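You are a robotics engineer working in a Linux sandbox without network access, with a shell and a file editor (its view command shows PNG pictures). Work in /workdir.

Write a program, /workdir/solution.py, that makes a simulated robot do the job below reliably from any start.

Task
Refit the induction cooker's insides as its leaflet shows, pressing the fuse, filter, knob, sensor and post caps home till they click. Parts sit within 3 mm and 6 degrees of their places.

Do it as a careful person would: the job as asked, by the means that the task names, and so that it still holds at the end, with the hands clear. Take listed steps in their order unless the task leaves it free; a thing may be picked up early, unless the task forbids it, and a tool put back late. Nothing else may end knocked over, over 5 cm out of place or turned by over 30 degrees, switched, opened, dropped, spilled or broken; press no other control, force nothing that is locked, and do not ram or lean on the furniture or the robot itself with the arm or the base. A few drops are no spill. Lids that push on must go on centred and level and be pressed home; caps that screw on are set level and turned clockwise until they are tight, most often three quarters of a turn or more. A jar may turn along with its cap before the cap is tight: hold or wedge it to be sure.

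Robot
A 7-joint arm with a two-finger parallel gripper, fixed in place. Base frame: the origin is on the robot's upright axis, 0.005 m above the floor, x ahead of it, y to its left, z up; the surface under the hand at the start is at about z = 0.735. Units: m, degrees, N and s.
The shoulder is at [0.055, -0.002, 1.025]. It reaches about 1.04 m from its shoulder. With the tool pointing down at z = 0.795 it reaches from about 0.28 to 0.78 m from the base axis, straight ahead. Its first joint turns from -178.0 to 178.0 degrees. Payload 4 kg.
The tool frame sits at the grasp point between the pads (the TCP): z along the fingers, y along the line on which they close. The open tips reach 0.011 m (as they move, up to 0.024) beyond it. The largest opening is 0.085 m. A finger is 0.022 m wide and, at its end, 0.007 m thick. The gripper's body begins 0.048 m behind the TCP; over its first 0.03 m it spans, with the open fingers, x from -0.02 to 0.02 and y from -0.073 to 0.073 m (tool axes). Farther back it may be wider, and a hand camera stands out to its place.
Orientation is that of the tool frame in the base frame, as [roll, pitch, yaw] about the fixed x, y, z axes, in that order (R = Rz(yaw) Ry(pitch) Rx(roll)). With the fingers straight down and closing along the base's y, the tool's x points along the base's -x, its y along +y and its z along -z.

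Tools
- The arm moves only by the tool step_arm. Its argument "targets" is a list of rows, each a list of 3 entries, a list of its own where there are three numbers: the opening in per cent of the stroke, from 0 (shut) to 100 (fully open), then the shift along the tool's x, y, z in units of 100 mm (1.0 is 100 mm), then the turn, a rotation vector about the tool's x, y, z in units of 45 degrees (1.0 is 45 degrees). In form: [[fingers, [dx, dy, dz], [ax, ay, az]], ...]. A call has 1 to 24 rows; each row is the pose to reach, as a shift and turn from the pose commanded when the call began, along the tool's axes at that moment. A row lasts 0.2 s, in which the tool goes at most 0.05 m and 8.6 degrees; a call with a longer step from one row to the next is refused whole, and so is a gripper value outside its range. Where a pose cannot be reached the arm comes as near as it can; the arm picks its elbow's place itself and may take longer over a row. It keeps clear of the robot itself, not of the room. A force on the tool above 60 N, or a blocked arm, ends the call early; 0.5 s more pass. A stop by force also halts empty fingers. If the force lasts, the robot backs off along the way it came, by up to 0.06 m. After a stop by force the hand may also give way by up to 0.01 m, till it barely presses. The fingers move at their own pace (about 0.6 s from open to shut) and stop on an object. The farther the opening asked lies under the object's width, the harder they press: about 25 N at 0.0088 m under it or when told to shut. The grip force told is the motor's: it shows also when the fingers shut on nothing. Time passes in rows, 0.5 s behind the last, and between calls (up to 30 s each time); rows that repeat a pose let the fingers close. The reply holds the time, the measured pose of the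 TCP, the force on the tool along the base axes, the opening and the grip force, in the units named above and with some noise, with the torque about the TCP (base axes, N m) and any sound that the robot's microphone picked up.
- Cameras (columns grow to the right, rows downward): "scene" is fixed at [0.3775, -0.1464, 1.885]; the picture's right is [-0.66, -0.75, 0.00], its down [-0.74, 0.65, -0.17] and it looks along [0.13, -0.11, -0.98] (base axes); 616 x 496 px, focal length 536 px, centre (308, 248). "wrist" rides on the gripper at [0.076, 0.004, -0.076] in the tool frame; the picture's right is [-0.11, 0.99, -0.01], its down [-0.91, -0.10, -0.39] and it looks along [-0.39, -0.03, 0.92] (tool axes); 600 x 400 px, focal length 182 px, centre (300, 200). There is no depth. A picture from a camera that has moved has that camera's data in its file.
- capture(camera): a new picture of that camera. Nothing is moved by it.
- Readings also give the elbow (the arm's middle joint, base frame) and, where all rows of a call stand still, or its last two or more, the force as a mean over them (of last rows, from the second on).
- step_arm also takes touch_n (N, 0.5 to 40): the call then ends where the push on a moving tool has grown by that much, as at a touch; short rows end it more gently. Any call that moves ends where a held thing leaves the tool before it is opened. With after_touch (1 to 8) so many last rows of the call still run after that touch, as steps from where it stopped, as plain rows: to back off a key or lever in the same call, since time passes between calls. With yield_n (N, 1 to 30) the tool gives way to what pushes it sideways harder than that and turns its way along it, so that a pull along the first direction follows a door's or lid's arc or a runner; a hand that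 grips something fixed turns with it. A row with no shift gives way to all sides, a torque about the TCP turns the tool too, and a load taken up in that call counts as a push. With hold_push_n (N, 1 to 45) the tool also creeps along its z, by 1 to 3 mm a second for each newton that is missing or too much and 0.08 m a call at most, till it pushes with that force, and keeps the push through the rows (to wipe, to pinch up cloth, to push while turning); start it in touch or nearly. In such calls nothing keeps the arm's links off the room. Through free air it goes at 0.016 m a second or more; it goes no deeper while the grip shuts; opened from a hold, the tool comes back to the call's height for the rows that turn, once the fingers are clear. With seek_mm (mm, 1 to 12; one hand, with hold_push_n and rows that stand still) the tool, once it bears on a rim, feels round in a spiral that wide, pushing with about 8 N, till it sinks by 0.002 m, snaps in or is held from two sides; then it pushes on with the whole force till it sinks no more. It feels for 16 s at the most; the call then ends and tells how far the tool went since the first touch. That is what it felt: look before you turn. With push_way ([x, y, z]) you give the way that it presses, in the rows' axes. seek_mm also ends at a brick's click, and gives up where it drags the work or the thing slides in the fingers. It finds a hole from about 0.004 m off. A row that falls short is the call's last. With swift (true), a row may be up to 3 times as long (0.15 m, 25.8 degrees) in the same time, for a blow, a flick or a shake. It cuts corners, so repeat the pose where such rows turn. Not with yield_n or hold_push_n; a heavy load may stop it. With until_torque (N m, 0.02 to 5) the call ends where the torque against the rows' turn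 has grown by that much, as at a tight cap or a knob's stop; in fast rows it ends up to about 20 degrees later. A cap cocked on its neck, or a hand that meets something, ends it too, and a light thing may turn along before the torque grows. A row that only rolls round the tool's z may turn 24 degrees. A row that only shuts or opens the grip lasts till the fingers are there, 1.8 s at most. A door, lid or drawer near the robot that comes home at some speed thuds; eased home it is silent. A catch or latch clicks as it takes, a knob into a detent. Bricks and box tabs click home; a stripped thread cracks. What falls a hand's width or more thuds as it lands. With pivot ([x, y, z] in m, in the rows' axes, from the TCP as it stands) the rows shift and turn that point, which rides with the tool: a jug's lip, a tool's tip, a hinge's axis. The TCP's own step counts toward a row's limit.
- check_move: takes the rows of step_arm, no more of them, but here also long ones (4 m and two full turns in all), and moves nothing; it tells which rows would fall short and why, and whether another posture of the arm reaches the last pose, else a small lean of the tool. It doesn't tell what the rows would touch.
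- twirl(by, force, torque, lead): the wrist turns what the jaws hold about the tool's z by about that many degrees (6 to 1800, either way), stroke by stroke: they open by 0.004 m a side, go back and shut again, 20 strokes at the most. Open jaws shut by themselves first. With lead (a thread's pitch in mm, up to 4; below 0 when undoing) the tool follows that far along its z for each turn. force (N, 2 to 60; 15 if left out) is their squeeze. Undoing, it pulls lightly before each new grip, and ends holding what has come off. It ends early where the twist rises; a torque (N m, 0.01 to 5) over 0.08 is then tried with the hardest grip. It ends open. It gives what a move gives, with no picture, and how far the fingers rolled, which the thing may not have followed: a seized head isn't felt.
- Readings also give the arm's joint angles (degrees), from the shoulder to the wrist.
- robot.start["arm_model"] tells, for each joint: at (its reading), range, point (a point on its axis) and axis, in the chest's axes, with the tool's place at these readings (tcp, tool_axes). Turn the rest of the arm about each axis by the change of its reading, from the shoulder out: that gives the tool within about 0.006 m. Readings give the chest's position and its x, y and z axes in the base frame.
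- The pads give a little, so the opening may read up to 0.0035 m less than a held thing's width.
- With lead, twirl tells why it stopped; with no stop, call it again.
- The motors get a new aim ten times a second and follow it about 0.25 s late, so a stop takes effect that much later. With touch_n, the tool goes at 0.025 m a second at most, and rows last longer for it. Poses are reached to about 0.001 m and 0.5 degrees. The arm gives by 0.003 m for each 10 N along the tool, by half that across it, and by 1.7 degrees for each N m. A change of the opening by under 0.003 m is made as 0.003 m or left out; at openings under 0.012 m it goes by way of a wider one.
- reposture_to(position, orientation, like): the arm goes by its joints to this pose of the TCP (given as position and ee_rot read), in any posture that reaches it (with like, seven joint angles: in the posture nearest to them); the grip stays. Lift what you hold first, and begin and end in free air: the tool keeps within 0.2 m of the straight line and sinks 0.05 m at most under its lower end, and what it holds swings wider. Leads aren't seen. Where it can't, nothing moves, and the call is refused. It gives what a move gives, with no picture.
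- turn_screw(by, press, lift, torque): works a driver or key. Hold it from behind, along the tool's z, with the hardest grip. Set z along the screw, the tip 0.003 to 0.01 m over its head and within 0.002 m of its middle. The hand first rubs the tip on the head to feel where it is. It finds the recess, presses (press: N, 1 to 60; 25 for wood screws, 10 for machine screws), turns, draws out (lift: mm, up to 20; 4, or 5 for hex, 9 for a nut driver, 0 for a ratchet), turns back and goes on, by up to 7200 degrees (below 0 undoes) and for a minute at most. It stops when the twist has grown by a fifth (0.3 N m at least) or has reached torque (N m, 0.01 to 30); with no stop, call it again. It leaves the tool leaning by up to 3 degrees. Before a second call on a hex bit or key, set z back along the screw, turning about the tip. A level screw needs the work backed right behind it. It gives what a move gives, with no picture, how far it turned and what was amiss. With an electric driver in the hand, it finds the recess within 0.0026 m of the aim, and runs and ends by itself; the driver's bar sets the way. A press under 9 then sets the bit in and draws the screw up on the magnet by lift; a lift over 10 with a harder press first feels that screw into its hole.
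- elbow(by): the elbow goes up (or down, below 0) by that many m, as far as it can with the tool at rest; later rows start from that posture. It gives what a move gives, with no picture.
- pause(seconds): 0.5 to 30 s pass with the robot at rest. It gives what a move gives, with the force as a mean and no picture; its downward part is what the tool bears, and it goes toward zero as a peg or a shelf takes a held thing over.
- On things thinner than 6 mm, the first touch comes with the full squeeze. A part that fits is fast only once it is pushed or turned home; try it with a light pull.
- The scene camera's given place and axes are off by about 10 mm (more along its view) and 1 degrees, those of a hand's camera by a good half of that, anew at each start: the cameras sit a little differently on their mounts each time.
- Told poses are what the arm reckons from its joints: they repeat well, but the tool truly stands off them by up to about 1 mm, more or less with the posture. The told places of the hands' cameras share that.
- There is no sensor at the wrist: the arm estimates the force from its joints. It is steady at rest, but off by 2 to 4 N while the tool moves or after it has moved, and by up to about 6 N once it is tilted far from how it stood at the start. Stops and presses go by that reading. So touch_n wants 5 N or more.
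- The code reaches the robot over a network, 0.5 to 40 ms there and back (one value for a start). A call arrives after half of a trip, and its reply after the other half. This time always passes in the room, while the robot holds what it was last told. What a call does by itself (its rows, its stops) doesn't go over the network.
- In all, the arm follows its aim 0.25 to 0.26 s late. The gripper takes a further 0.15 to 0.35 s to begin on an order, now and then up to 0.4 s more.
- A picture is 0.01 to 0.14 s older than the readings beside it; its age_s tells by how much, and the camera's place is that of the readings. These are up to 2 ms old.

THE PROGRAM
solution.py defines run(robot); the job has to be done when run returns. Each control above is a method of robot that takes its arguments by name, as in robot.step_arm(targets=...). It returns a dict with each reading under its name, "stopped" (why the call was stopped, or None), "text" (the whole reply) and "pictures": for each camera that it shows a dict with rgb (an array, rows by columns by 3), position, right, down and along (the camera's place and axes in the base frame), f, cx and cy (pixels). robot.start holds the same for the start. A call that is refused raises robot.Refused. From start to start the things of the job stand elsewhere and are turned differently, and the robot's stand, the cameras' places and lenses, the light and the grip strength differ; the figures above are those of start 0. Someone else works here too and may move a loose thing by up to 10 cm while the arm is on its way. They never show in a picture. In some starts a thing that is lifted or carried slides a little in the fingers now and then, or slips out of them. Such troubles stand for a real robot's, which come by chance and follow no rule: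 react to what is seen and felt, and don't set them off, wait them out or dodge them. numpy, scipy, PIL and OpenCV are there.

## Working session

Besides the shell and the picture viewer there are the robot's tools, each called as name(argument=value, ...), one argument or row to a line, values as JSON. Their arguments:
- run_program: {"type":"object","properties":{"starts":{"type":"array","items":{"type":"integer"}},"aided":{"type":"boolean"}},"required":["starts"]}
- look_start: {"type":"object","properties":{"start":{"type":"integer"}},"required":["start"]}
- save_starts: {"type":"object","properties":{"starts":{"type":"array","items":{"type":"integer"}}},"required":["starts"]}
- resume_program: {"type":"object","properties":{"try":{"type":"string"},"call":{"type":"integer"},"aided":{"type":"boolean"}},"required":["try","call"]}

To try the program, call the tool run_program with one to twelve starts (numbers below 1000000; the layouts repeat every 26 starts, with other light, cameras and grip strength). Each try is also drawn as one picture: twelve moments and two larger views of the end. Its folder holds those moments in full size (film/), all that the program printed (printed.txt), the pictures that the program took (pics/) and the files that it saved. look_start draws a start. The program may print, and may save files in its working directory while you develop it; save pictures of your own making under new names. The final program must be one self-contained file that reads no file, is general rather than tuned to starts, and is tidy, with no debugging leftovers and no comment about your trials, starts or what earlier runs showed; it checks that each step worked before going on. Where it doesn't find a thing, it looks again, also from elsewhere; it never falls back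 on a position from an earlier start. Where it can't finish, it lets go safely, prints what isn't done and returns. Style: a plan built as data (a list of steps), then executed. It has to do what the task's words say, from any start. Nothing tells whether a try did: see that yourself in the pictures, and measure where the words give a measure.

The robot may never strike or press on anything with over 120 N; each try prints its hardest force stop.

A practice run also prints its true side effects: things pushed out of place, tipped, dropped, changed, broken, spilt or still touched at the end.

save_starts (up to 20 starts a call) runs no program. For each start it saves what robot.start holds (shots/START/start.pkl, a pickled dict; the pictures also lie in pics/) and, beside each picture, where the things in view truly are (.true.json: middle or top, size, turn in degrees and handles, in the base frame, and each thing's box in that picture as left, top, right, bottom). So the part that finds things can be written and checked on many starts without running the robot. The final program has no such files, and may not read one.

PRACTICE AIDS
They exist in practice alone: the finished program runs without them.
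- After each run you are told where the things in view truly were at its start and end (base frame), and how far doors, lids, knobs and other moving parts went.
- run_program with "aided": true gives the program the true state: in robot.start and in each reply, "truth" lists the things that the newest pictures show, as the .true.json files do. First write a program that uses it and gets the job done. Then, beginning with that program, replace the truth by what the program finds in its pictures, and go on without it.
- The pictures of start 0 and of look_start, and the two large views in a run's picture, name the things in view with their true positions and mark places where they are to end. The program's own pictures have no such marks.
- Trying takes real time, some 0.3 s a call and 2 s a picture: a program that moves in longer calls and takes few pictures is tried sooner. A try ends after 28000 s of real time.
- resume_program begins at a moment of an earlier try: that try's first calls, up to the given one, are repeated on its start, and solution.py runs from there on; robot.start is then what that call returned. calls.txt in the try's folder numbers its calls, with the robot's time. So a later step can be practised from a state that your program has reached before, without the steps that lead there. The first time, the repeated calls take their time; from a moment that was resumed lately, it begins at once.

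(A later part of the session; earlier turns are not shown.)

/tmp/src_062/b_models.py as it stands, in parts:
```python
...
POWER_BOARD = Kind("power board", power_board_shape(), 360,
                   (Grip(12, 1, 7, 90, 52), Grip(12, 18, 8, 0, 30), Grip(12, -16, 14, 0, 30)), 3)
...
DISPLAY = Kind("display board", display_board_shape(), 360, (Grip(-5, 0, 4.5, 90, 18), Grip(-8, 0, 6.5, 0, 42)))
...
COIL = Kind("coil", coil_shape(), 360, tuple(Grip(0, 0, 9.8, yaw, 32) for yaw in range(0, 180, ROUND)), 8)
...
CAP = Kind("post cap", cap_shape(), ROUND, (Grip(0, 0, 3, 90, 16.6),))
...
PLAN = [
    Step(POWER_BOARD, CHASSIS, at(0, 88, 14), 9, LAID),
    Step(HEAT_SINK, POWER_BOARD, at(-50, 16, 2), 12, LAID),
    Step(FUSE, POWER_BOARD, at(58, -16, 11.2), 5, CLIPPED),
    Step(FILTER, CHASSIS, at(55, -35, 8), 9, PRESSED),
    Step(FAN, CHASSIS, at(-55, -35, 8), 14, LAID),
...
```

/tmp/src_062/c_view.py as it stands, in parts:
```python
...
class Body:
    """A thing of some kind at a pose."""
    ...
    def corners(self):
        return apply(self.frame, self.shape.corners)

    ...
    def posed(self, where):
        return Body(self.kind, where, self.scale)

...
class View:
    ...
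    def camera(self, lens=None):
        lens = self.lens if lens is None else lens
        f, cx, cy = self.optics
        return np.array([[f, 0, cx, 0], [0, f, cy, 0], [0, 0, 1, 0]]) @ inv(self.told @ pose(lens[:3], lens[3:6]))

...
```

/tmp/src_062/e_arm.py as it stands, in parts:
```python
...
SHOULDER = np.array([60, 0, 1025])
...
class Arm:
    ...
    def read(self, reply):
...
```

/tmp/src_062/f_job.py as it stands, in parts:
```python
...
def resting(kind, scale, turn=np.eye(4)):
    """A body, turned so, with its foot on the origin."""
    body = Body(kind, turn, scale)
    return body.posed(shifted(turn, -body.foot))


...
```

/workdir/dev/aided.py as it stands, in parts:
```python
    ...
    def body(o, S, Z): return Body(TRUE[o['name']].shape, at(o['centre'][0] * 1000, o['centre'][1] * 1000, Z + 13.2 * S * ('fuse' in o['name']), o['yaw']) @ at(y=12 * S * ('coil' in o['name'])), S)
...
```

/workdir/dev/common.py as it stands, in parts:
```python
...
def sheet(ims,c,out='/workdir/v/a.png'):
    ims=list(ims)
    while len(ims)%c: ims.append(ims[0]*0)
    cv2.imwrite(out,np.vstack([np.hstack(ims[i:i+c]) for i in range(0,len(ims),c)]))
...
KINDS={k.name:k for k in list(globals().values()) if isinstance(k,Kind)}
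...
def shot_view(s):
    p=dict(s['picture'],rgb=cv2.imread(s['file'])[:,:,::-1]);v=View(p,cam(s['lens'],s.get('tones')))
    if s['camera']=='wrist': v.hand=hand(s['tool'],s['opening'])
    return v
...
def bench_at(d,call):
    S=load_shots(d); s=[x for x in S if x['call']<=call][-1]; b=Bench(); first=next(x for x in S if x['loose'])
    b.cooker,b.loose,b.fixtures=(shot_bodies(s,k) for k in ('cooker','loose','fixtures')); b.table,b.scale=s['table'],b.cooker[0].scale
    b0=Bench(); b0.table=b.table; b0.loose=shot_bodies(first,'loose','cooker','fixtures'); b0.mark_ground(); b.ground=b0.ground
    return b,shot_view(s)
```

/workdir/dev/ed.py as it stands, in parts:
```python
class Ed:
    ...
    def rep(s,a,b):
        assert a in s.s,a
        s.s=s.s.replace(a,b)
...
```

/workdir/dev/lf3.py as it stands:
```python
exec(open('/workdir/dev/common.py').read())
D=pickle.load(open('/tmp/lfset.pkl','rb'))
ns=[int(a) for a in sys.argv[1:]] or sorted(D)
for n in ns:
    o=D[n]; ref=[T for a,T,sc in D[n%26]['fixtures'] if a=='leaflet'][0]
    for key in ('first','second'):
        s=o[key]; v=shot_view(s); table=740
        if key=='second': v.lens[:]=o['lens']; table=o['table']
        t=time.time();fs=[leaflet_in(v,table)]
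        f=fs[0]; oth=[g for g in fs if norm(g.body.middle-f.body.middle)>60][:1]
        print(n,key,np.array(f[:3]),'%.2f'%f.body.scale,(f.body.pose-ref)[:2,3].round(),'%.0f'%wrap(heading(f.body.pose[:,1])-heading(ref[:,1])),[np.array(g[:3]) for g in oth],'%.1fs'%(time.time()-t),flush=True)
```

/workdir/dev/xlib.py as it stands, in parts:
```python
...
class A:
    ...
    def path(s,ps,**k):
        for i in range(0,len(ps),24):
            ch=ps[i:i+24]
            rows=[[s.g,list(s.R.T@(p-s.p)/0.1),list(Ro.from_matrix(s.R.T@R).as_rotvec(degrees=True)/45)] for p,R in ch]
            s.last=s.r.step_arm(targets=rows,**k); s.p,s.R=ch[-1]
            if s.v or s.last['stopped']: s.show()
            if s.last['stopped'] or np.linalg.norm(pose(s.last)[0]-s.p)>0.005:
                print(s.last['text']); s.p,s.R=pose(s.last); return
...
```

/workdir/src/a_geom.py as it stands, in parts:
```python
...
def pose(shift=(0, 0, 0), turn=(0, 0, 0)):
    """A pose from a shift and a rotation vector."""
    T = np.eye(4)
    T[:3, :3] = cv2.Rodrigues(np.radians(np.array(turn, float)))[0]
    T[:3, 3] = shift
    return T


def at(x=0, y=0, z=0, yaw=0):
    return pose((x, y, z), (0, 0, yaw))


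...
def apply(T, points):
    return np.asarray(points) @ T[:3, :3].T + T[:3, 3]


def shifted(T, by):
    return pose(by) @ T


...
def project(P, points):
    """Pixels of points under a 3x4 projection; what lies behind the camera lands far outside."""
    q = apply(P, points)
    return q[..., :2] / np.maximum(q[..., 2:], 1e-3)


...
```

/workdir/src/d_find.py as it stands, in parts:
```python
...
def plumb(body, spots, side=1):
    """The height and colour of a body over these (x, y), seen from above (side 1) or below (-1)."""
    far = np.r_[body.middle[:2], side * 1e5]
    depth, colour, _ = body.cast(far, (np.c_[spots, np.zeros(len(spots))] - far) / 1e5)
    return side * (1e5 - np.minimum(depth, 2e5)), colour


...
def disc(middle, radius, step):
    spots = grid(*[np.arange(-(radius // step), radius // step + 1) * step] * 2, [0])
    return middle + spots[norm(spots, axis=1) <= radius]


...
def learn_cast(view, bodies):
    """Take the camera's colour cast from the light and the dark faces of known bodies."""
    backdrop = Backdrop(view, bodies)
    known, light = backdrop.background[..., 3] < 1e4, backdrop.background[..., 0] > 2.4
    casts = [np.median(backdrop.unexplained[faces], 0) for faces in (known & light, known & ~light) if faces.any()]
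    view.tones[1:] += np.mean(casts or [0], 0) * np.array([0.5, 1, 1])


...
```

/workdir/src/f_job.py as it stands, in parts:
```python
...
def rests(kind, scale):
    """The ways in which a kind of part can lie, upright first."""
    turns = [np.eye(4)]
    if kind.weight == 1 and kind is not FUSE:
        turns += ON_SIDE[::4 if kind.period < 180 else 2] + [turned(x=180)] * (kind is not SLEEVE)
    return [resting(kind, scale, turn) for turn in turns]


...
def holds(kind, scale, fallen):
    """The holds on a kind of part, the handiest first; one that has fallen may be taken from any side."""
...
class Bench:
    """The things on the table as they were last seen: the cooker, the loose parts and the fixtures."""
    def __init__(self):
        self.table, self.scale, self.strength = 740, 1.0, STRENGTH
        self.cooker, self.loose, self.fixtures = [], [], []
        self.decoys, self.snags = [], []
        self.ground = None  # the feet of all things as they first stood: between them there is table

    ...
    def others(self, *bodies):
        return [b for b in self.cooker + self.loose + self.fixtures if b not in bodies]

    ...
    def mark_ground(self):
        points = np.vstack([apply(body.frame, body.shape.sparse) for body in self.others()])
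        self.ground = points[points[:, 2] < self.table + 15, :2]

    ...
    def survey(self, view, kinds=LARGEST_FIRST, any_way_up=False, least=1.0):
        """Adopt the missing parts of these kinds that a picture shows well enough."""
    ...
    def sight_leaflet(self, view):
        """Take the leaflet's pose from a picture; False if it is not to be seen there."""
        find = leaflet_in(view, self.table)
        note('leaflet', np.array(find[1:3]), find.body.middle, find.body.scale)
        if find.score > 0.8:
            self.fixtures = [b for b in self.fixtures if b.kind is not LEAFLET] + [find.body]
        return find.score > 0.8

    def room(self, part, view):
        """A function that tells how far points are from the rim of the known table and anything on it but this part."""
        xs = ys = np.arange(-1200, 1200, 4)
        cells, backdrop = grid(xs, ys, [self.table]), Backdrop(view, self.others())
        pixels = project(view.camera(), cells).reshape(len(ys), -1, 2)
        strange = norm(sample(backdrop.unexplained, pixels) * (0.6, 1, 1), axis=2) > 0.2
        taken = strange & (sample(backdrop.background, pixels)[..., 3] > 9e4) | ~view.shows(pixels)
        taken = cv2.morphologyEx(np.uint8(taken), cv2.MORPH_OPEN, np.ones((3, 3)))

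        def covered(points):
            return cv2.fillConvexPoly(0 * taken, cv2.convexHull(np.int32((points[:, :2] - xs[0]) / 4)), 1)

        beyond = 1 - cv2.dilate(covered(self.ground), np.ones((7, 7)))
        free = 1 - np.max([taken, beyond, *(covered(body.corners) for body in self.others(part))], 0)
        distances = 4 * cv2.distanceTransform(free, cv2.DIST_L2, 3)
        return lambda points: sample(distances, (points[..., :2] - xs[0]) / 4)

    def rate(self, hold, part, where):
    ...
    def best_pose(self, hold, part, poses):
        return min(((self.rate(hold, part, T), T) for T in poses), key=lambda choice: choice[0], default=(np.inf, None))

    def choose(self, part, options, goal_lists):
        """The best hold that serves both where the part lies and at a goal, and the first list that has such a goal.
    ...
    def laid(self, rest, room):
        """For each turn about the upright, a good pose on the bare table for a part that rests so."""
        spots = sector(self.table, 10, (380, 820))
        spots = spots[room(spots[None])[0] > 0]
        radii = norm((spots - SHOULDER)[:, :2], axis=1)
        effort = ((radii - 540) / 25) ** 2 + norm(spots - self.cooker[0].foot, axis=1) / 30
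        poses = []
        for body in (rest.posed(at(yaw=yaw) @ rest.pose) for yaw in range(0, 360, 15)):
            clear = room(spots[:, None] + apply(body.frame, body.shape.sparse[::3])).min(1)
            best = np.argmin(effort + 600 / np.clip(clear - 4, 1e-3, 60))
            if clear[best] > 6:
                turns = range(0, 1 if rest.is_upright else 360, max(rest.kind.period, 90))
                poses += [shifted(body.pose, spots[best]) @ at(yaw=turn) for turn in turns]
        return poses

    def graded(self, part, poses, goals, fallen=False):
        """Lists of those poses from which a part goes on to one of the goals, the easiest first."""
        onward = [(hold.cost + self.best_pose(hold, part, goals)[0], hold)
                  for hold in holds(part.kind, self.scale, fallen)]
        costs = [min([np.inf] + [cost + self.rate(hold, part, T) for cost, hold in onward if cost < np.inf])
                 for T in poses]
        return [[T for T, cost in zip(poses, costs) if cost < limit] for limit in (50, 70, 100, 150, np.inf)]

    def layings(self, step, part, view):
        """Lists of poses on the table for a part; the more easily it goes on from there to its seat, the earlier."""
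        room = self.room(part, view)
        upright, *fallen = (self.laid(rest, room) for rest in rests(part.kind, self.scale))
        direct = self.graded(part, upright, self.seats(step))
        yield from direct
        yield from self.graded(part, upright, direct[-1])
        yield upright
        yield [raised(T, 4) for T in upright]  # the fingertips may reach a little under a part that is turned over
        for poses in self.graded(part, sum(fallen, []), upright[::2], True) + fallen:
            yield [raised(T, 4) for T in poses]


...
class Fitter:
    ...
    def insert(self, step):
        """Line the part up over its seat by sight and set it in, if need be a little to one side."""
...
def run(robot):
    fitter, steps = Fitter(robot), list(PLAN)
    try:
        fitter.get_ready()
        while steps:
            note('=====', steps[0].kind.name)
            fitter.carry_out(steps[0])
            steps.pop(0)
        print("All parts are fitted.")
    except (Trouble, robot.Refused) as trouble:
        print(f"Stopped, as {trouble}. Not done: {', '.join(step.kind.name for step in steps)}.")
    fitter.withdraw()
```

```bash
cd /workdir && export OMP_NUM_THREADS=1 && python3 - <<'E'
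import sys; sys.path.insert(0,'dev')
from ed import Ed
with Ed('src/f_job.py') as e:
    e.rep('''    def room(self, part, view):
        """A function that tells how far points are from the rim of the known table and anything on it but this part."""
''','''    def room(self, view, *ignored):
        """A function that tells how far points are from the rim of the known table and from anything on it."""
''')
    e.rep("for body in self.others(part))], 0)","for body in self.others(*ignored))], 0)")
    e.rep("np.clip(clear - 4, 1e-3, 60)","np.clip(clear - 4, 1e-3, 100)")
    e.rep('''        room = self.room(part, view)
        upright, *fallen = (self.laid(rest, room) for rest in rests(part.kind, self.scale))
''','''        standing, *lying = rests(part.kind, self.scale)
        upright = self.laid(standing, self.room(view, part))
''')
    e.rep('''        for poses in self.graded(part, sum(fallen, []), upright[::2], True) + fallen:
''','''        elsewhere = self.room(view)
        fallen = [self.laid(rest, elsewhere) for rest in lying]
        for poses in self.graded(part, sum(fallen, []), upright[::2], True) + fallen:
''')
    e.rep('''    except (Trouble, robot.Refused) as trouble:
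        print(f"Stopped, as {trouble}. Not done: {', '.join(step.kind.name for step in steps)}.")
''','''    except Exception as trouble:  # whatever stops the job, the hand still has to let go and come away
        print(f"Stopped: {trouble}. Not done: {', '.join(step.kind.name for step in steps)}.")
''')
E
cat > /tmp/cp.py <<'E'
exec(open('/workdir/dev/common.py').read())
def note(*a):
    if a[1]!=np.inf if a[0]=='hold' else True: print(*a)
d='runs/062_start26277'
D=pickle.load(open('/tmp/lfset.pkl','rb'));o=D[26277];v0=shot_view(o['second']);v0.lens[:]=o['lens']
for call in (614,663):
    b,v=bench_at(d,call); b.sight_leaflet(v0)
    step=PLAN[-2]; part=b.loose[-1]; print(part.kind.name,part.pose[2,:3],part.middle)
    t=time.time()
    h,poses=b.choose(part,holds(part.kind,b.scale,True),b.layings(step,part,v))
    T=b.best_pose(h,part,poses)[1]; print(T[:3,3],T[2,:3],time.time()-t)
E
python3 /tmp/cp.py
cat > /tmp/rm.py <<'E'
exec(open('/workdir/dev/common.py').read())
D=pickle.load(open('/tmp/lfset.pkl','rb'));ims=[]
for n in range(52,78):
    o=D[n];v=shot_view(o['second']);v.lens[:]=o['lens']
    b=Bench(); b.cooker,b.loose,b.fixtures=([Body(KINDS[a],T,sc) for a,T,sc in o[k]] for k in ('cooker','loose','fixtures')); b.table=o['table']; b.scale=b.cooker[0].scale
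    b.mark_ground(); im=cv2.imread(o['second']['file']); out=[]
    hull=cv2.convexHull(np.float32(b.ground))[:,0]
    cv2.polylines(im,[np.int32(project(v.camera(),np.c_[hull,np.full(len(hull),b.table)]))],True,(255,0,255))
    for kind,col in ((POWER_BOARD,(0,255,0)),(COIL,(0,0,255)),(CAP,(255,255,0)),(DISPLAY,(255,0,0))):
        part=next(p for p in b.loose if p.kind is kind)
        P=b.laid(resting(kind,b.scale),b.room(v,part)); out.append(len(P))
        for T in P[::6]:
            c=part.posed(T).corners
            cv2.polylines(im,[cv2.convexHull(np.int32(project(v.camera(),c)))],True,col)
    print(n,out,end='; ')
    if n in (57,61,64,70,72,77): ims.append(im)
sheet(ims,3)
E
python3 /tmp/rm.py
```

```text
leaflet [0.69 0.43] [ 649.19 -708.48  859.69] 1.0
post cap [-1.  0.  0.] [ 179.48 -714.04  742.88]
hold 182.31468603340196 96 ((np.float64(16.433819741155855), np.float64(22.433819741155855), np.float64(160.0)), array([-80.07, 722.73, 763.79, -77.44, -14.64,  -3.26]))
[ 483.66 -316.34  746.9 ] [-1.  0.  0.] 28.609520196914673
leaflet [0.69 0.43] [ 649.19 -708.48  859.69] 1.0
post cap [-1.  0.  0.] [ 467.85 -352.24  742.89]
hold 169.88168832767326 24 ((np.float64(16.433819741155855), np.float64(22.433819741155855), np.float64(120.0)), array([-40.89, 550.96, 763.8 ,  -3.32,   1.74,  29.95]))
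[ 490.   -320.    738.63] [0. 0. 1.] 23.31139588356018Traceback (most recent call last):
  File "/tmp/rm.py", line 10, in <module>
    part=next(p for p in b.loose if p.kind is kind)
StopIteration
```

View /workdir/v/a.png

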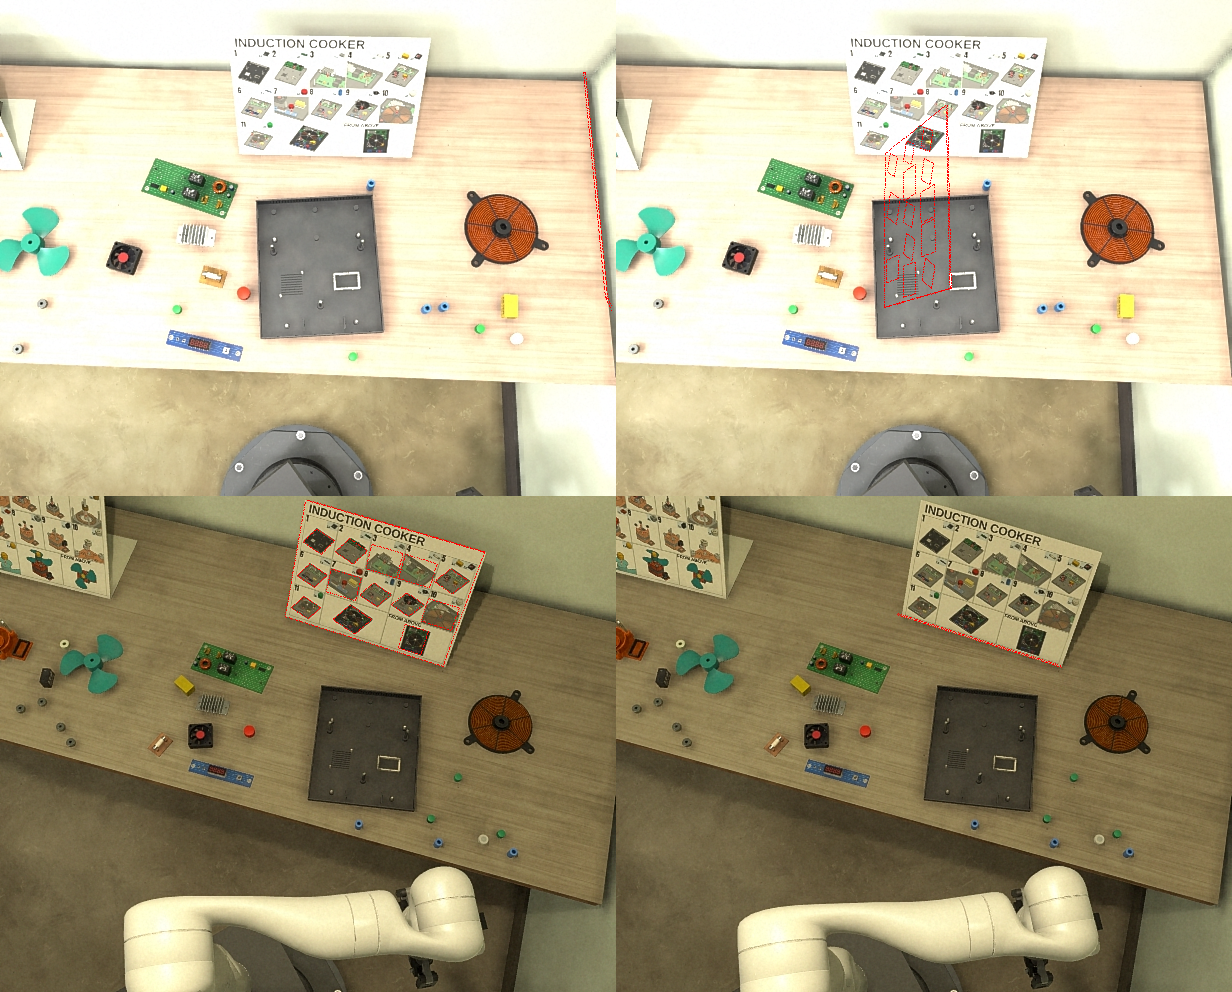

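```bash
cd /workdir && export OMP_NUM_THREADS=1 && python3 - <<'E'
s=open('/tmp/rm.py').read()
s=s.replace("    b.mark_ground();","    learn_cast(v,b.cooker+b.leaflets); b.survey(v); b.mark_ground();")
open('/tmp/rm.py','w').write(s)
E
python3 /tmp/rm.py
```

```text
52 [17, 24, 24, 24]; 53 [16, 24, 24, 24]; 54 [24, 24, 24, 24]; 55 [24, 24, 24, 24]; 56 [24, 24, 24, 24]; 57 [24, 24, 24, 24]; 58 [19, 24, 24, 24]; 59 [24, 24, 24, 24]; 60 [0, 24, 24, 22]; 61 [23, 24, 24, 24]; 62 [24, 24, 24, 24]; 63 [23, 24, 24, 24]; 64 [24, 24, 24, 24]; 65 [24, 24, 24, 24]; 66 [24, 24, 24, 24]; 67 [24, 24, 24, 24]; 68 [24, 24, 24, 24]; 69 [24, 24, 24, 24]; 70 [17, 24, 24, 24]; 71 [24, 24, 24, 24]; 72 [24, 24, 24, 24]; 73 [24, 24, 24, 24]; 74 [24, 24, 24, 24]; 75 [24, 24, 24, 24]; Traceback (most recent call last):
  File "/tmp/rm.py", line 4, in <module>
    o=D[n];v=shot_view(o['second']);v.lens[:]=o['lens']
      ~^^^
KeyError: 76
```

```bash
cd /workdir && export OMP_NUM_THREADS=1 && sed -i 's/for n in range(52,78):/for n in (52,53,57,60,64,70):/; s/if n in (57,61,64,70,72,77): //' /tmp/rm.py && python3 /tmp/rm.py
```

```text
52 [17, 24, 24, 24]; 53 [16, 24, 24, 24]; 57 [24, 24, 24, 24]; 60 [0, 24, 24, 22]; 64 [24, 24, 24, 24]; 70 [17, 24, 24, 24]; 
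```

View /workdir/v/a.png

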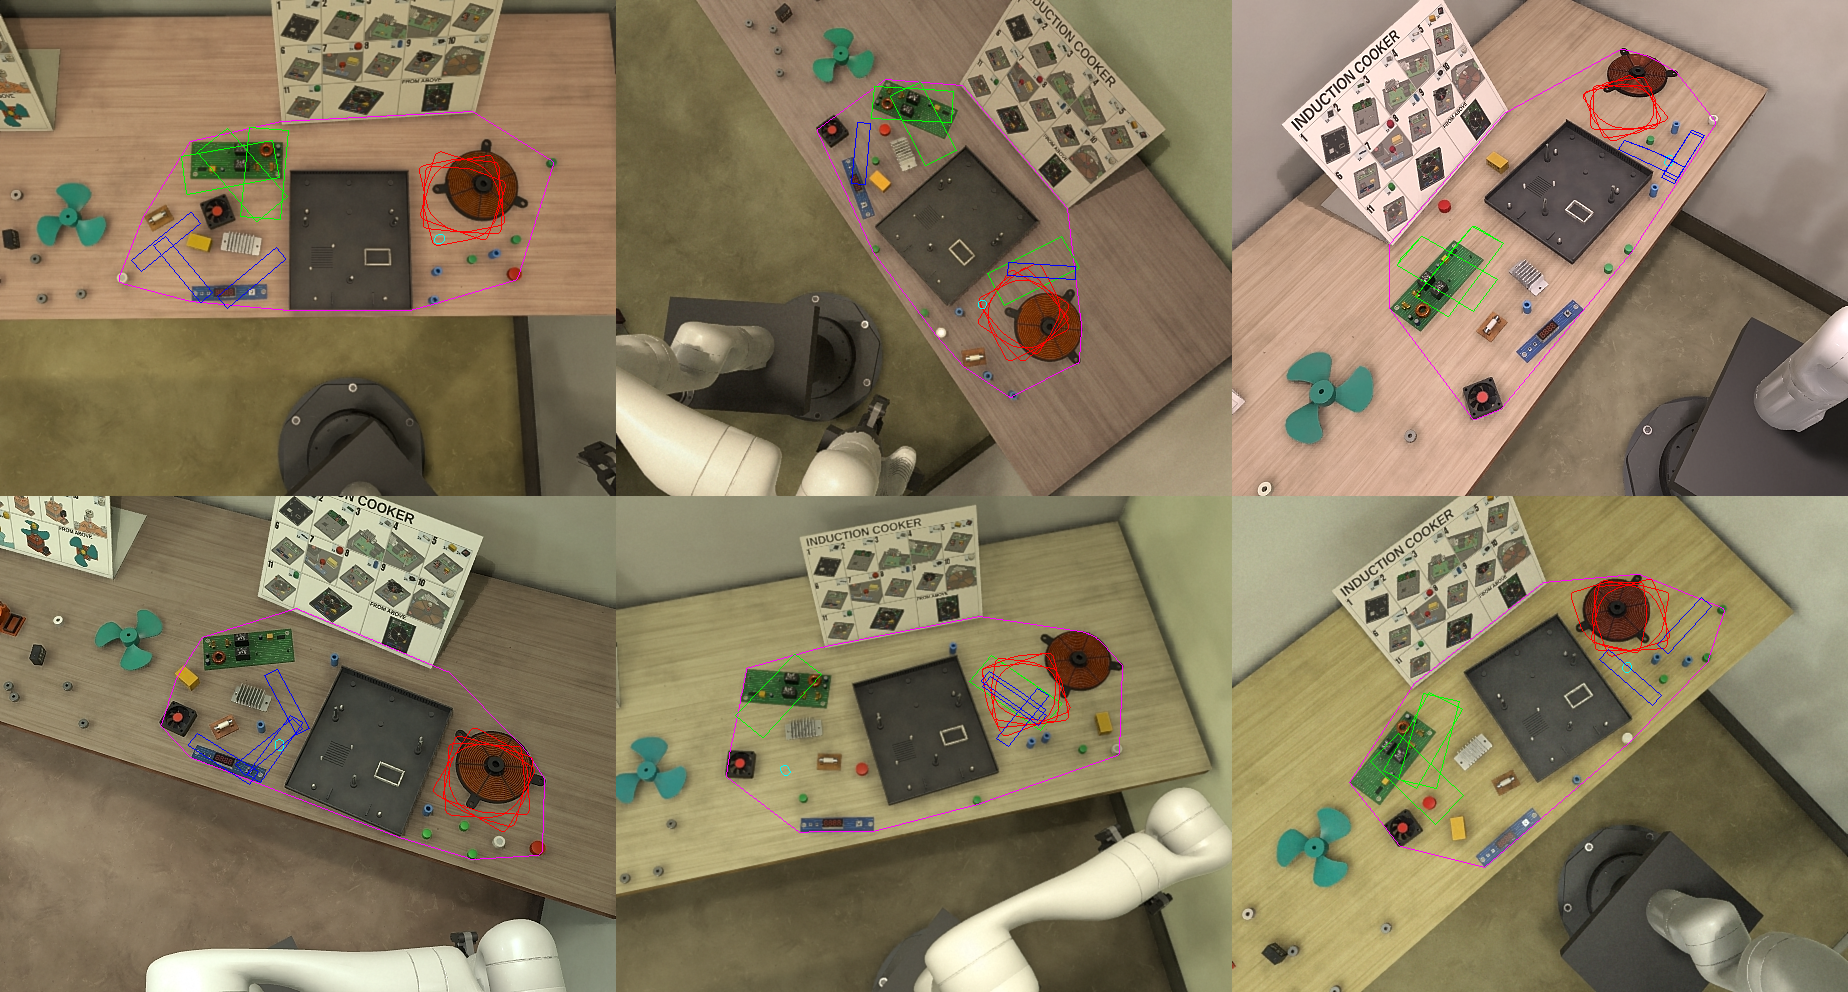

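```bash
cd /workdir && export OMP_NUM_THREADS=1 && python3 - <<'E'
import sys; sys.path.insert(0,'dev')
from ed import Ed
with Ed('src/f_job.py') as e:
    e.rep('''
        def covered(points):
            return cv2.fillConvexPoly(0 * taken, cv2.convexHull(np.int32((points[:, :2] - xs[0]) / 4)), 1)

        beyond = 1 - cv2.dilate(covered(self.ground), np.ones((7, 7)))
        free = 1 - np.max([taken, beyond, *(covered(body.corners) for body in self.others(*ignored))], 0)
        distances = 4 * cv2.distanceTransform(free, cv2.DIST_L2, 3)
''','''        for body in self.others(*ignored):
            cv2.fillConvexPoly(taken, cv2.convexHull(np.int32((body.corners[:, :2] - xs[0]) / 4)), 1)
        distances = 4 * cv2.distanceTransform(1 - taken, cv2.DIST_L2, 3)
''')
    e.rep('how far points are from the rim of the known table and from anything on it.','how far points on the table are from anything but the ignored bodies.')
    e.rep("self.ground = points[points[:, 2] < self.table + 15, :2]","self.ground = cv2.convexHull(np.float32(points[points[:, 2] < self.table + 15, :2]))")
    e.rep("# the feet of all things as they first stood: between them there is table","# a line round all things as they first stood: within it there is table")
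    e.rep('''        spots = spots[room(spots[None])[0] > 0]
        radii = norm((spots - SHOULDER)[:, :2], axis=1)
        effort = ((radii - 540) / 25) ** 2 + norm(spots - self.cooker[0].foot, axis=1) / 30
''','''        inland = np.array([cv2.pointPolygonTest(self.ground, (x, y), True) for x, y, _ in spots])
        spots, inland = spots[inland > 15], inland[inland > 15]
        radii = norm((spots - SHOULDER)[:, :2], axis=1)
        effort = ((radii - 540) / 25) ** 2 + norm(spots - self.cooker[0].foot, axis=1) / 30 + 400 / inland
''')
E
sed -i 's/hull=cv2.convexHull(np.float32(b.ground))\[:,0\]/hull=b.ground[:,0]/' /tmp/rm.py; python3 /tmp/rm.py
```

```text
52 [24, 24, 24, 24]; 53 [24, 24, 24, 24]; 57 [24, 24, 24, 24]; 60 [22, 24, 24, 24]; 64 [24, 24, 24, 24]; 70 [24, 24, 24, 24]; 
```

View /workdir/v/a.png

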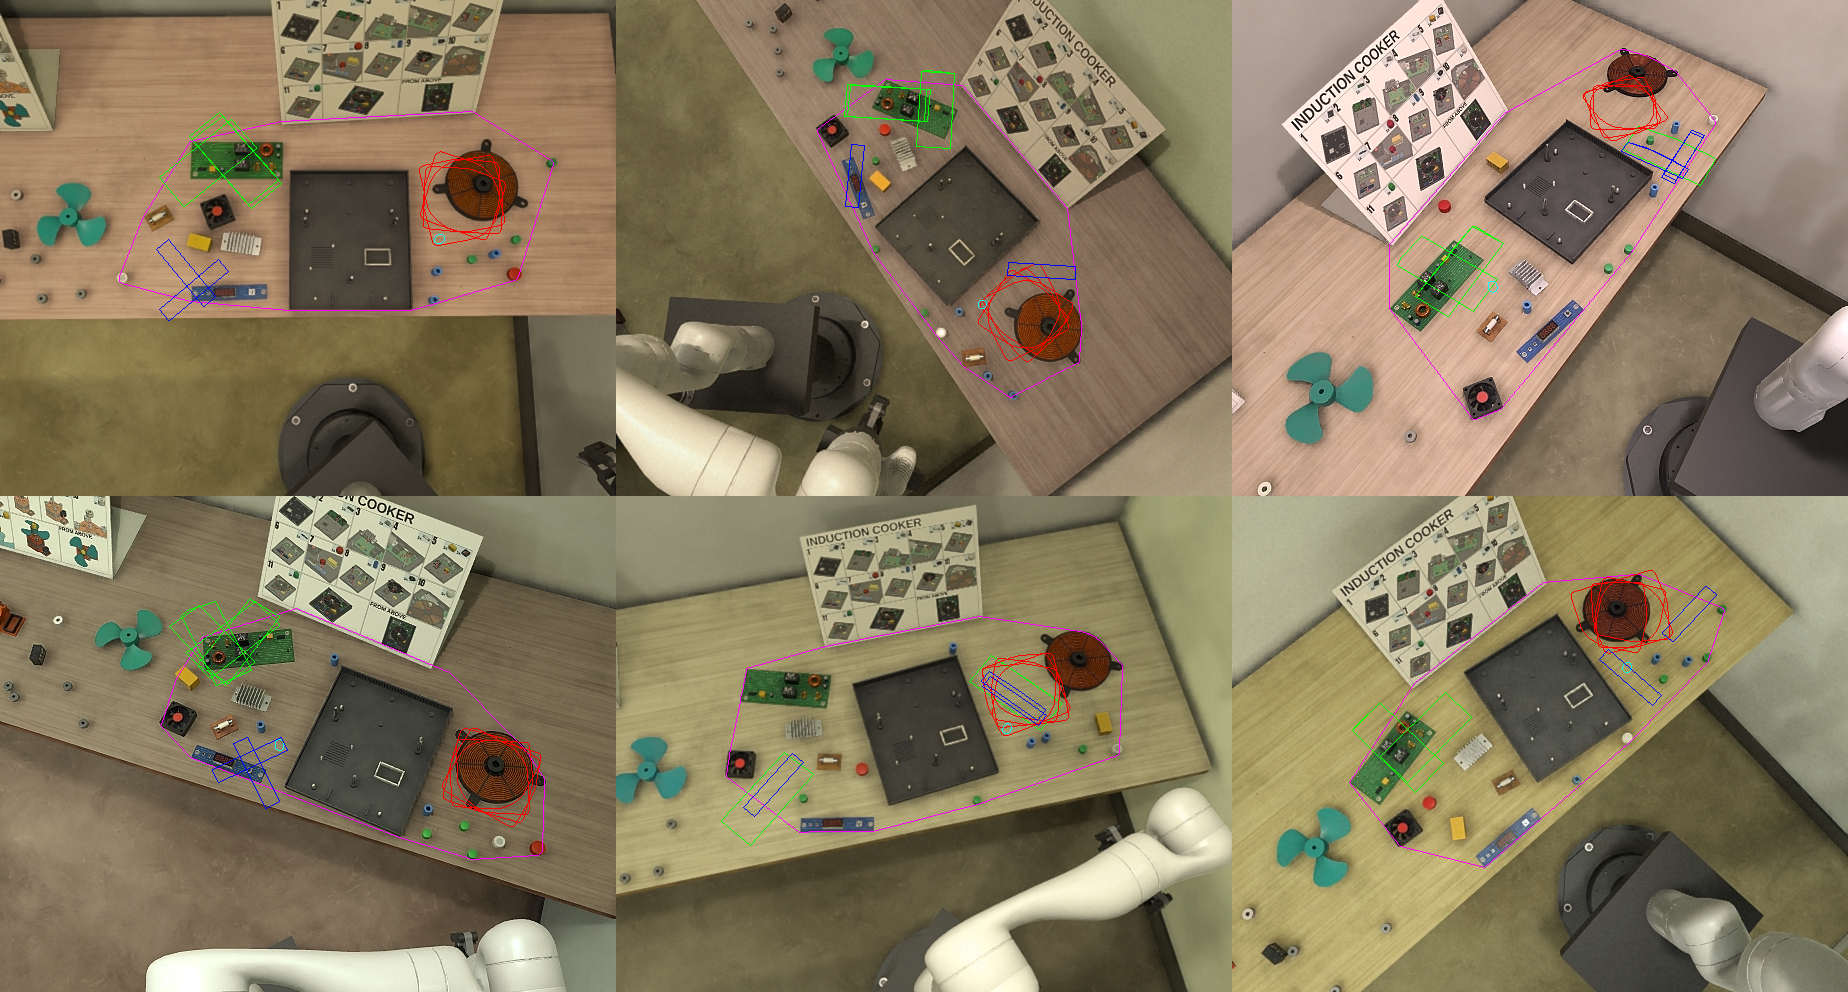

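```bash
cd /workdir && export OMP_NUM_THREADS=1 && python3 - <<'E'
import sys; sys.path.insert(0,'dev')
from ed import Ed
with Ed('src/f_job.py') as e:
    e.rep('''        poses = []
        for body in (rest.posed(at(yaw=yaw) @ rest.pose) for yaw in range(0, 360, 15)):
            clear = room(spots[:, None] + apply(body.frame, body.shape.sparse[::3])).min(1)
''','''        cells, poses = disc(rest.foot, rest.radius, 10), []
        footprint = np.vstack([cells[plumb(rest, cells[:, :2])[0] > 0], apply(rest.frame, rest.shape.sparse[::3])])
        for yaw in range(0, 360, 15):
            clear = room(spots[:, None] + apply(at(yaw=yaw), footprint)).min(1)
''')
    e.rep("poses += [shifted(body.pose, spots[best]) @ at(yaw=turn) for turn in turns]","poses += [at(*spots[best], yaw) @ rest.pose @ at(yaw=turn) for turn in turns]")
E
time python3 /tmp/rm.py; sh dev/build.sh; cat dev/final.sh; cat dev/build.sh
```

```text
52 [24, 24, 24, 24]; 53 [24, 24, 24, 24]; 57 [24, 24, 24, 24]; 60 [22, 24, 24, 24]; 64 [24, 24, 24, 24]; 70 [24, 24, 24, 24]; unused ['NAMES']
no such attr set() unused attr {'__getattr__'}
cd /workdir; cat src/*.py | grep -v '^ *note(' > solution.py; python3 dev/lint.py solution.py; awk 'length>120{print FILENAME": "FNR": long"}' solution.py
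cd /workdir; cat src/*.py dev/hooks.py > solution.py; python3 dev/lint.py solution.py
real	0m27.853s
user	0m27.948s
sys	0m2.947s
```

View /workdir/v/a.png

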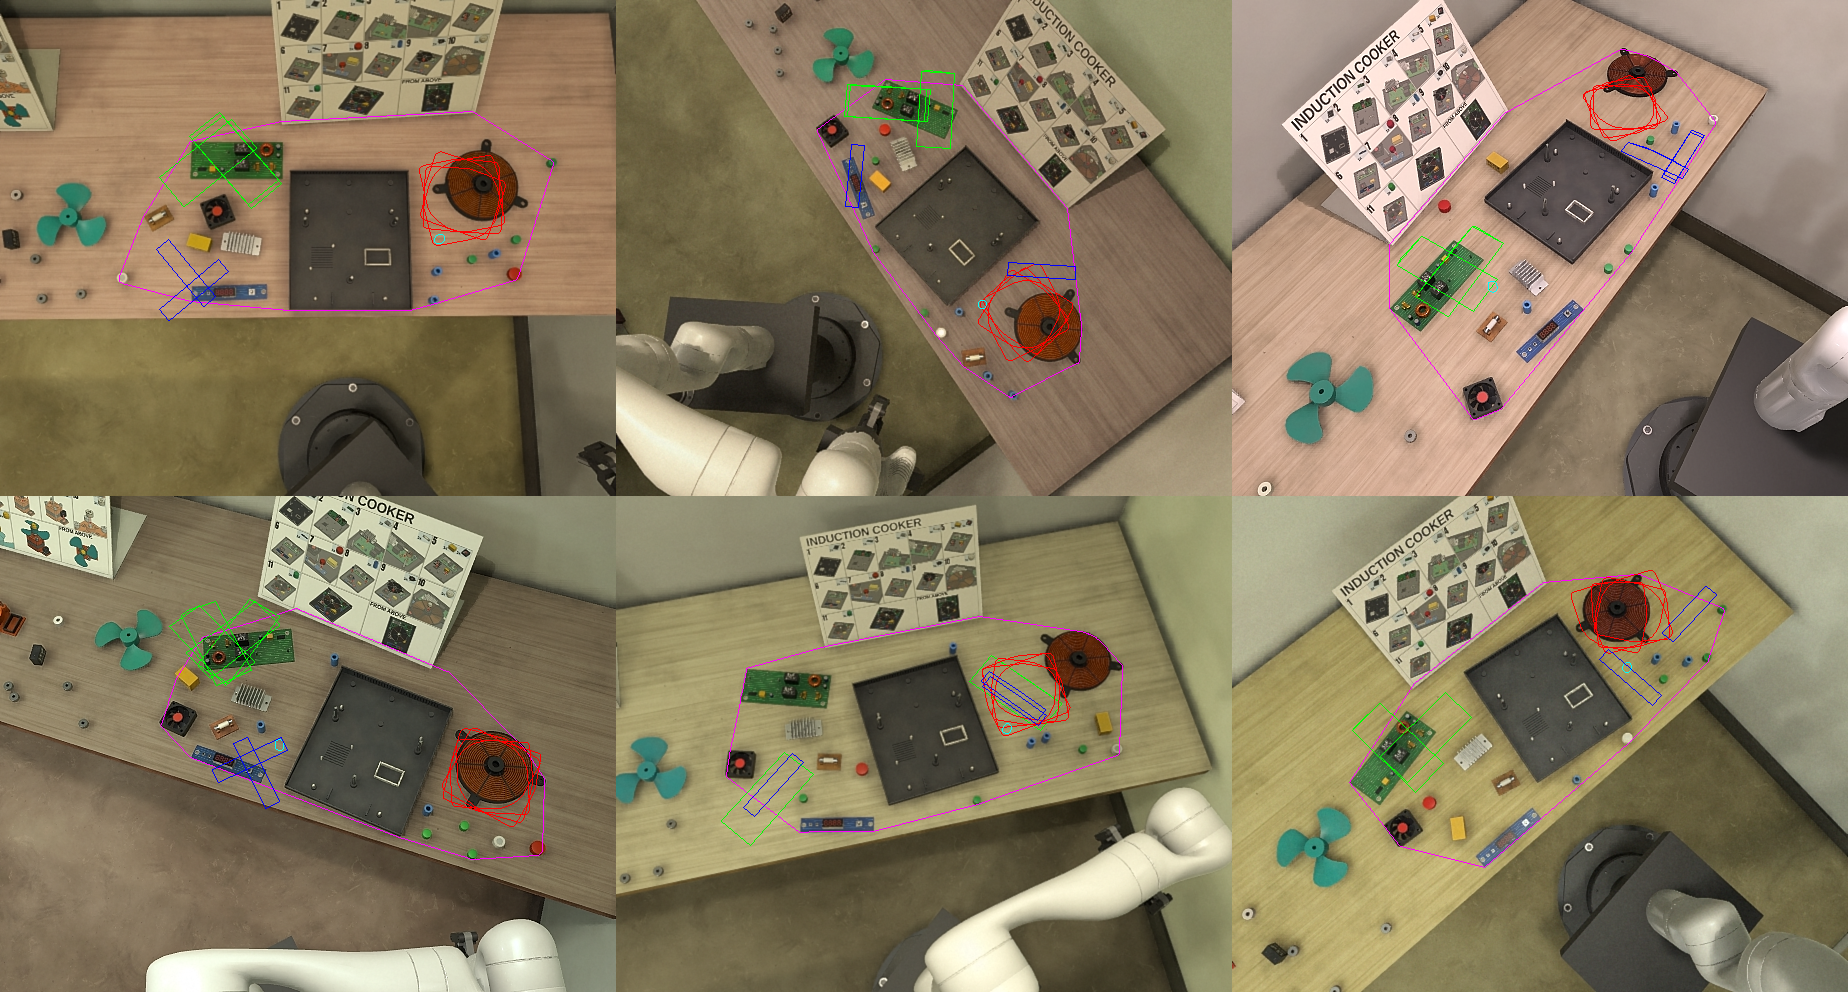

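```bash
cd /workdir && export OMP_NUM_THREADS=1 && (nohup python3 dev/lf3.py > /tmp/lf3.txt 2>&1 &); cat dev/hooks.py | head -70
```

```text
# ---- development hooks
import pickle, time, traceback
np.set_printoptions(precision=2, suppress=True, linewidth=200)
LOG = open('log.txt', 'w'); JOINTS = open('joints.txt', 'w'); SHOTS = []; CALLS = [0]
KINDS = {k.name: k for k in list(globals().values()) if isinstance(k, Kind)}
NAMES = {id(k.shape): k.name for k in KINDS.values()}
def note(*a):
    print('[%d %.0f]' % (CALLS[0], time.process_time()), *[('%.3f' % x if isinstance(x, float) else x) for x in a], file=LOG, flush=True)
class Spy:
    def __init__(s, r): s.r = r; s.start = r.start; s.Refused = r.Refused; s.bench = None
    def __getattr__(s, n):
        f = getattr(s.r, n)
        def g(**k):
            CALLS[0] += 1
            r = f(**k)
            if n == 'capture':
                F = FIT[0]; b = F.bench; cam = getattr(F, k['camera']); dump = lambda l: [(x.kind.name, x.pose.copy(), x.scale) for x in l]
                p = dict(r['pictures'][k['camera']]); del p['rgb']
                SHOTS.append(dict(call=CALLS[0], camera=k['camera'], picture=p, truth=r.get('truth'), lens=cam.lens.copy(), tones=cam.tones.copy(), tool=F.arm.pose.copy(), opening=F.arm.opening,
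                                  cooker=dump(b.cooker), loose=dump(b.loose), fixtures=dump(b.fixtures), held=dump([F.held] if F.held else []), table=b.table))
            else:
                extra = {x: r[x] for x in r if x not in s.start and x not in ('text', 'stopped', 'pictures', 'truth', 'mean force', 'stops so far') and 'stopped in' not in x and 'joints allow' not in x}
                print(CALLS[0], n, r['joint angles'], r['position'], file=JOINTS, flush=True)
                if extra or r.get('stopped'): note('   >>', n, {x: k[x] for x in k if x not in ('targets', 'push_way')}, str(r.get('stopped')).split('the force on the tool changed')[0][:200], extra)
            return r
        return g

TRUE = {'cooker chassis': CHASSIS, 'power board': POWER_BOARD, 'heat sink': HEAT_SINK, 'cooling fan': FAN, 'display board': DISPLAY, 'induction coil': COIL, 'blue sleeve': SLEEVE, 'ceramic fuse': FUSE, 'mains filter': FILTER, 'red dial knob': KNOB, 'heat sensor': SENSOR, 'green post cap': CAP}
def true_offset(part, R):
    c = [o for o in SHOTS[-1]['truth'] or [] if TRUE.get(o['name']) is part.kind]
    o = min(c, key=lambda o: norm(np.array(o['centre']) * 1000 - part.middle), default=None)
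    return o and ((np.array(o['centre']) * 1000 - part.middle) @ R, o.get('tilt')) or ''
FIT = []
_init, _run = Fitter.__init__, run
def _new(self, robot): FIT.append(self); _init(self, robot)
Fitter.__init__ = _new
def run(robot):
    try: _run(Spy(robot))
    except Exception:
        note(traceback.format_exc()); print(traceback.format_exc()[-300:])
    pickle.dump(SHOTS, open('shots.pkl', 'wb'))
```

run_program(
  starts=[26168,26277],
)

```text
start 26168: the program ran to its end; ended at 1230 s after 806 calls; force stops 0; side effects: none; picture: runs/063_start26168/film.png
truly, at the start (base frame, m): cooker chassis middle [0.441, -0.421, 0.763], turned -124.0 degrees; power board middle [0.762, -0.303, 0.746], turned -146.0 degrees; heat sink middle [0.659, -0.25, 0.744], turned 46.0 degrees; cooling fan middle [0.711, -0.098, 0.741], turned 127.0 degrees; display board middle [0.453, -0.128, 0.741], turned -141.0 degrees; induction coil middle [0.26, -0.778, 0.741], turned -166.0 degrees; blue sleeve middle [0.514, -0.626, 0.746], turned -26.0 degrees; blue sleeve middle [0.228, -0.542, 0.746], turned -71.0 degrees; blue sleeve middle [0.209, -0.574, 0.746], turned -106.0 degrees; ceramic fuse middle [0.562, -0.227, 0.745], turned -143.0 degrees; mains filter middle [0.126, -0.685, 0.744], turned 138.0 degrees; red dial knob middle [0.491, -0.259, 0.739], turned 31.0 degrees; heat sensor middle [0.067, -0.651, 0.741], turned -99.0 degrees; green post cap middle [0.128, -0.606, 0.739], turned -130.0 degrees; green post cap middle [0.245, -0.36, 0.739], turned -127.0 degrees; green post cap middle [0.549, -0.126, 0.739], turned 47.0 degrees
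truly, at the end (base frame, m): cooker chassis middle [0.441, -0.421, 0.763], turned -124.0 degrees; power board middle [0.519, -0.474, 0.761], turned -125.0 degrees; heat sink middle [0.563, -0.439, 0.762], turned -124.0 degrees; cooling fan middle [0.444, -0.352, 0.749], turned 145.0 degrees; display board middle [0.338, -0.349, 0.756], turned -124.0 degrees; induction coil middle [0.438, -0.419, 0.79], turned -124.0 degrees; blue sleeve middle [0.369, -0.372, 0.765], turned -45.0 degrees; blue sleeve middle [0.416, -0.518, 0.765], turned 179.0 degrees; ceramic fuse middle [0.47, -0.515, 0.758], turned 55.0 degrees; mains filter middle [0.377, -0.448, 0.753], turned 56.0 degrees; red dial knob middle [0.311, -0.389, 0.765], turned -121.0 degrees; heat sensor middle [0.45, -0.427, 0.801], turned -62.0 degrees; green post cap middle [0.417, -0.519, 0.794], turned -134.0 degrees; green post cap middle [0.524, -0.363, 0.794], turned -59.0 degrees; green post cap middle [0.37, -0.372, 0.794], turned 22.0 degrees
Mishap: the fuse has slid in the fingers.
Mishap: the arm fell short (stopped in row 5: the held thing left the tool; the commanded pose is now the measured one).
Mishap: the heat sensor is not where it was seen.
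All parts are fitted.

start 26277: the program ran to its end; ended at 861 s after 603 calls; force stops 0; side effects: none; picture: runs/063_start26277/film.png
truly, at the start (base frame, m): cooker chassis middle [0.358, -0.509, 0.764], turned -127.0 degrees; power board middle [0.702, -0.341, 0.748], turned 39.0 degrees; heat sink middle [0.634, -0.254, 0.747], turned 49.0 degrees; cooling fan middle [0.576, -0.194, 0.743], turned -117.0 degrees; display board middle [0.474, -0.193, 0.744], turned -136.0 degrees; induction coil middle [0.242, -0.816, 0.743], turned -76.0 degrees; blue sleeve middle [0.09, -0.526, 0.748], turned 145.0 degrees; blue sleeve middle [-0.007, -0.652, 0.748], turned -134.0 degrees; blue sleeve middle [0.211, -0.399, 0.748], turned 35.0 degrees; ceramic fuse middle [0.607, -0.103, 0.747], turned 113.0 degrees; mains filter middle [0.71, -0.219, 0.746], turned 17.0 degrees; red dial knob middle [0.53, -0.297, 0.742], turned -163.0 degrees; heat sensor middle [0.048, -0.616, 0.743], turned -110.0 degrees; green post cap middle [0.194, -0.651, 0.742], turned 50.0 degrees; green post cap middle [0.039, -0.658, 0.742], turned 46.0 degrees; green post cap middle [0.144, -0.545, 0.742], turned -31.0 degrees
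truly, at the end (base frame, m): cooker chassis middle [0.358, -0.509, 0.764], turned -127.0 degrees; power board middle [0.429, -0.561, 0.762], turned -127.0 degrees; heat sink middle [0.471, -0.53, 0.763], turned -127.0 degrees; cooling fan middle [0.364, -0.445, 0.751], turned -127.0 degrees; display board middle [0.266, -0.44, 0.758], turned -127.0 degrees; induction coil middle [0.356, -0.507, 0.789], turned -127.0 degrees; blue sleeve middle [0.294, -0.462, 0.766], turned -102.0 degrees; blue sleeve middle [0.437, -0.458, 0.766], turned 56.0 degrees; ceramic fuse middle [0.382, -0.597, 0.76], turned 53.0 degrees; mains filter middle [0.298, -0.532, 0.754], turned -127.0 degrees; red dial knob middle [0.239, -0.475, 0.765], turned 100.0 degrees; heat sensor middle [0.366, -0.514, 0.799], turned -87.0 degrees; green post cap middle [0.294, -0.461, 0.793], turned 70.0 degrees; green post cap middle [0.333, -0.599, 0.793], turned 48.0 degrees; green post cap middle [0.437, -0.459, 0.793], turned -80.0 degrees
All parts are fitted.
```

save_starts(
  starts=[40001,40002,40003,40004,40005,40006,40007,40008,40009,40010,40011,40012,40013,40014,40015,40016,40017,40018,40019,40020],
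)

```text
shots/40001: start.pkl, pics/000_scene.true.json, pics/000_wrist.true.json
shots/40002: start.pkl, pics/000_scene.true.json, pics/000_wrist.true.json
shots/40003: start.pkl, pics/000_scene.true.json, pics/000_wrist.true.json
shots/40004: start.pkl, pics/000_scene.true.json, pics/000_wrist.true.json
shots/40005: start.pkl, pics/000_scene.true.json, pics/000_wrist.true.json
shots/40006: start.pkl, pics/000_scene.true.json, pics/000_wrist.true.json
shots/40007: start.pkl, pics/000_scene.true.json, pics/000_wrist.true.json
shots/40008: start.pkl, pics/000_scene.true.json, pics/000_wrist.true.json
shots/40009: start.pkl, pics/000_scene.true.json, pics/000_wrist.true.json
shots/40010: start.pkl, pics/000_scene.true.json, pics/000_wrist.true.json
shots/40011: start.pkl, pics/000_scene.true.json, pics/000_wrist.true.json
shots/40012: start.pkl, pics/000_scene.true.json, pics/000_wrist.true.json
shots/40013: start.pkl, pics/000_scene.true.json, pics/000_wrist.true.json
shots/40014: start.pkl, pics/000_scene.true.json, pics/000_wrist.true.json
shots/40015: start.pkl, pics/000_scene.true.json, pics/000_wrist.true.json
shots/40016: start.pkl, pics/000_scene.true.json, pics/000_wrist.true.json
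shots/40017: start.pkl, pics/000_scene.true.json, pics/000_wrist.true.json
shots/40018: start.pkl, pics/000_scene.true.json, pics/000_wrist.true.json
shots/40019: start.pkl, pics/000_scene.true.json, pics/000_wrist.true.json
shots/40020: start.pkl, pics/000_scene.true.json, pics/000_wrist.true.json
```

```bash
cd /workdir; wc -l /tmp/lf3.txt; tr -d '[],' < /tmp/lf3.txt | awk '{print $1,$2,$3,$4,$5,$6,$7,$8,$9}' > /tmp/l.txt; echo lowest score; sort -k3 -n /tmp/l.txt | head -5; echo off; awk '$2=="second" && ($7*$7+$8*$8>150 || $9*$9>9)' /tmp/l.txt;  awk '$2=="first" && ($7*$7+$8*$8>2500 || $9*$9>16)' /tmp/l.txt
```

```text
204 /tmp/lf3.txt
lowest score
66 first 0.99 0.68 0.31 1.00 5. -9. 1
18 first 1. 0.68 0.32 1.00 -19. -8. -0
75 first 1. 0.67 0.33 1.12 13. 22. 0
26168 second 1.01 0.62 0.39 0.96 2. -2. -0
40 second 1.01 0.69 0.32 1.04 -4. -6. 1
off
27 second 1.06 0.77 0.29 1.04 17. 6. -3
26141 second 1.21 0.79 0.42 1.08 -2. -13. -0
```

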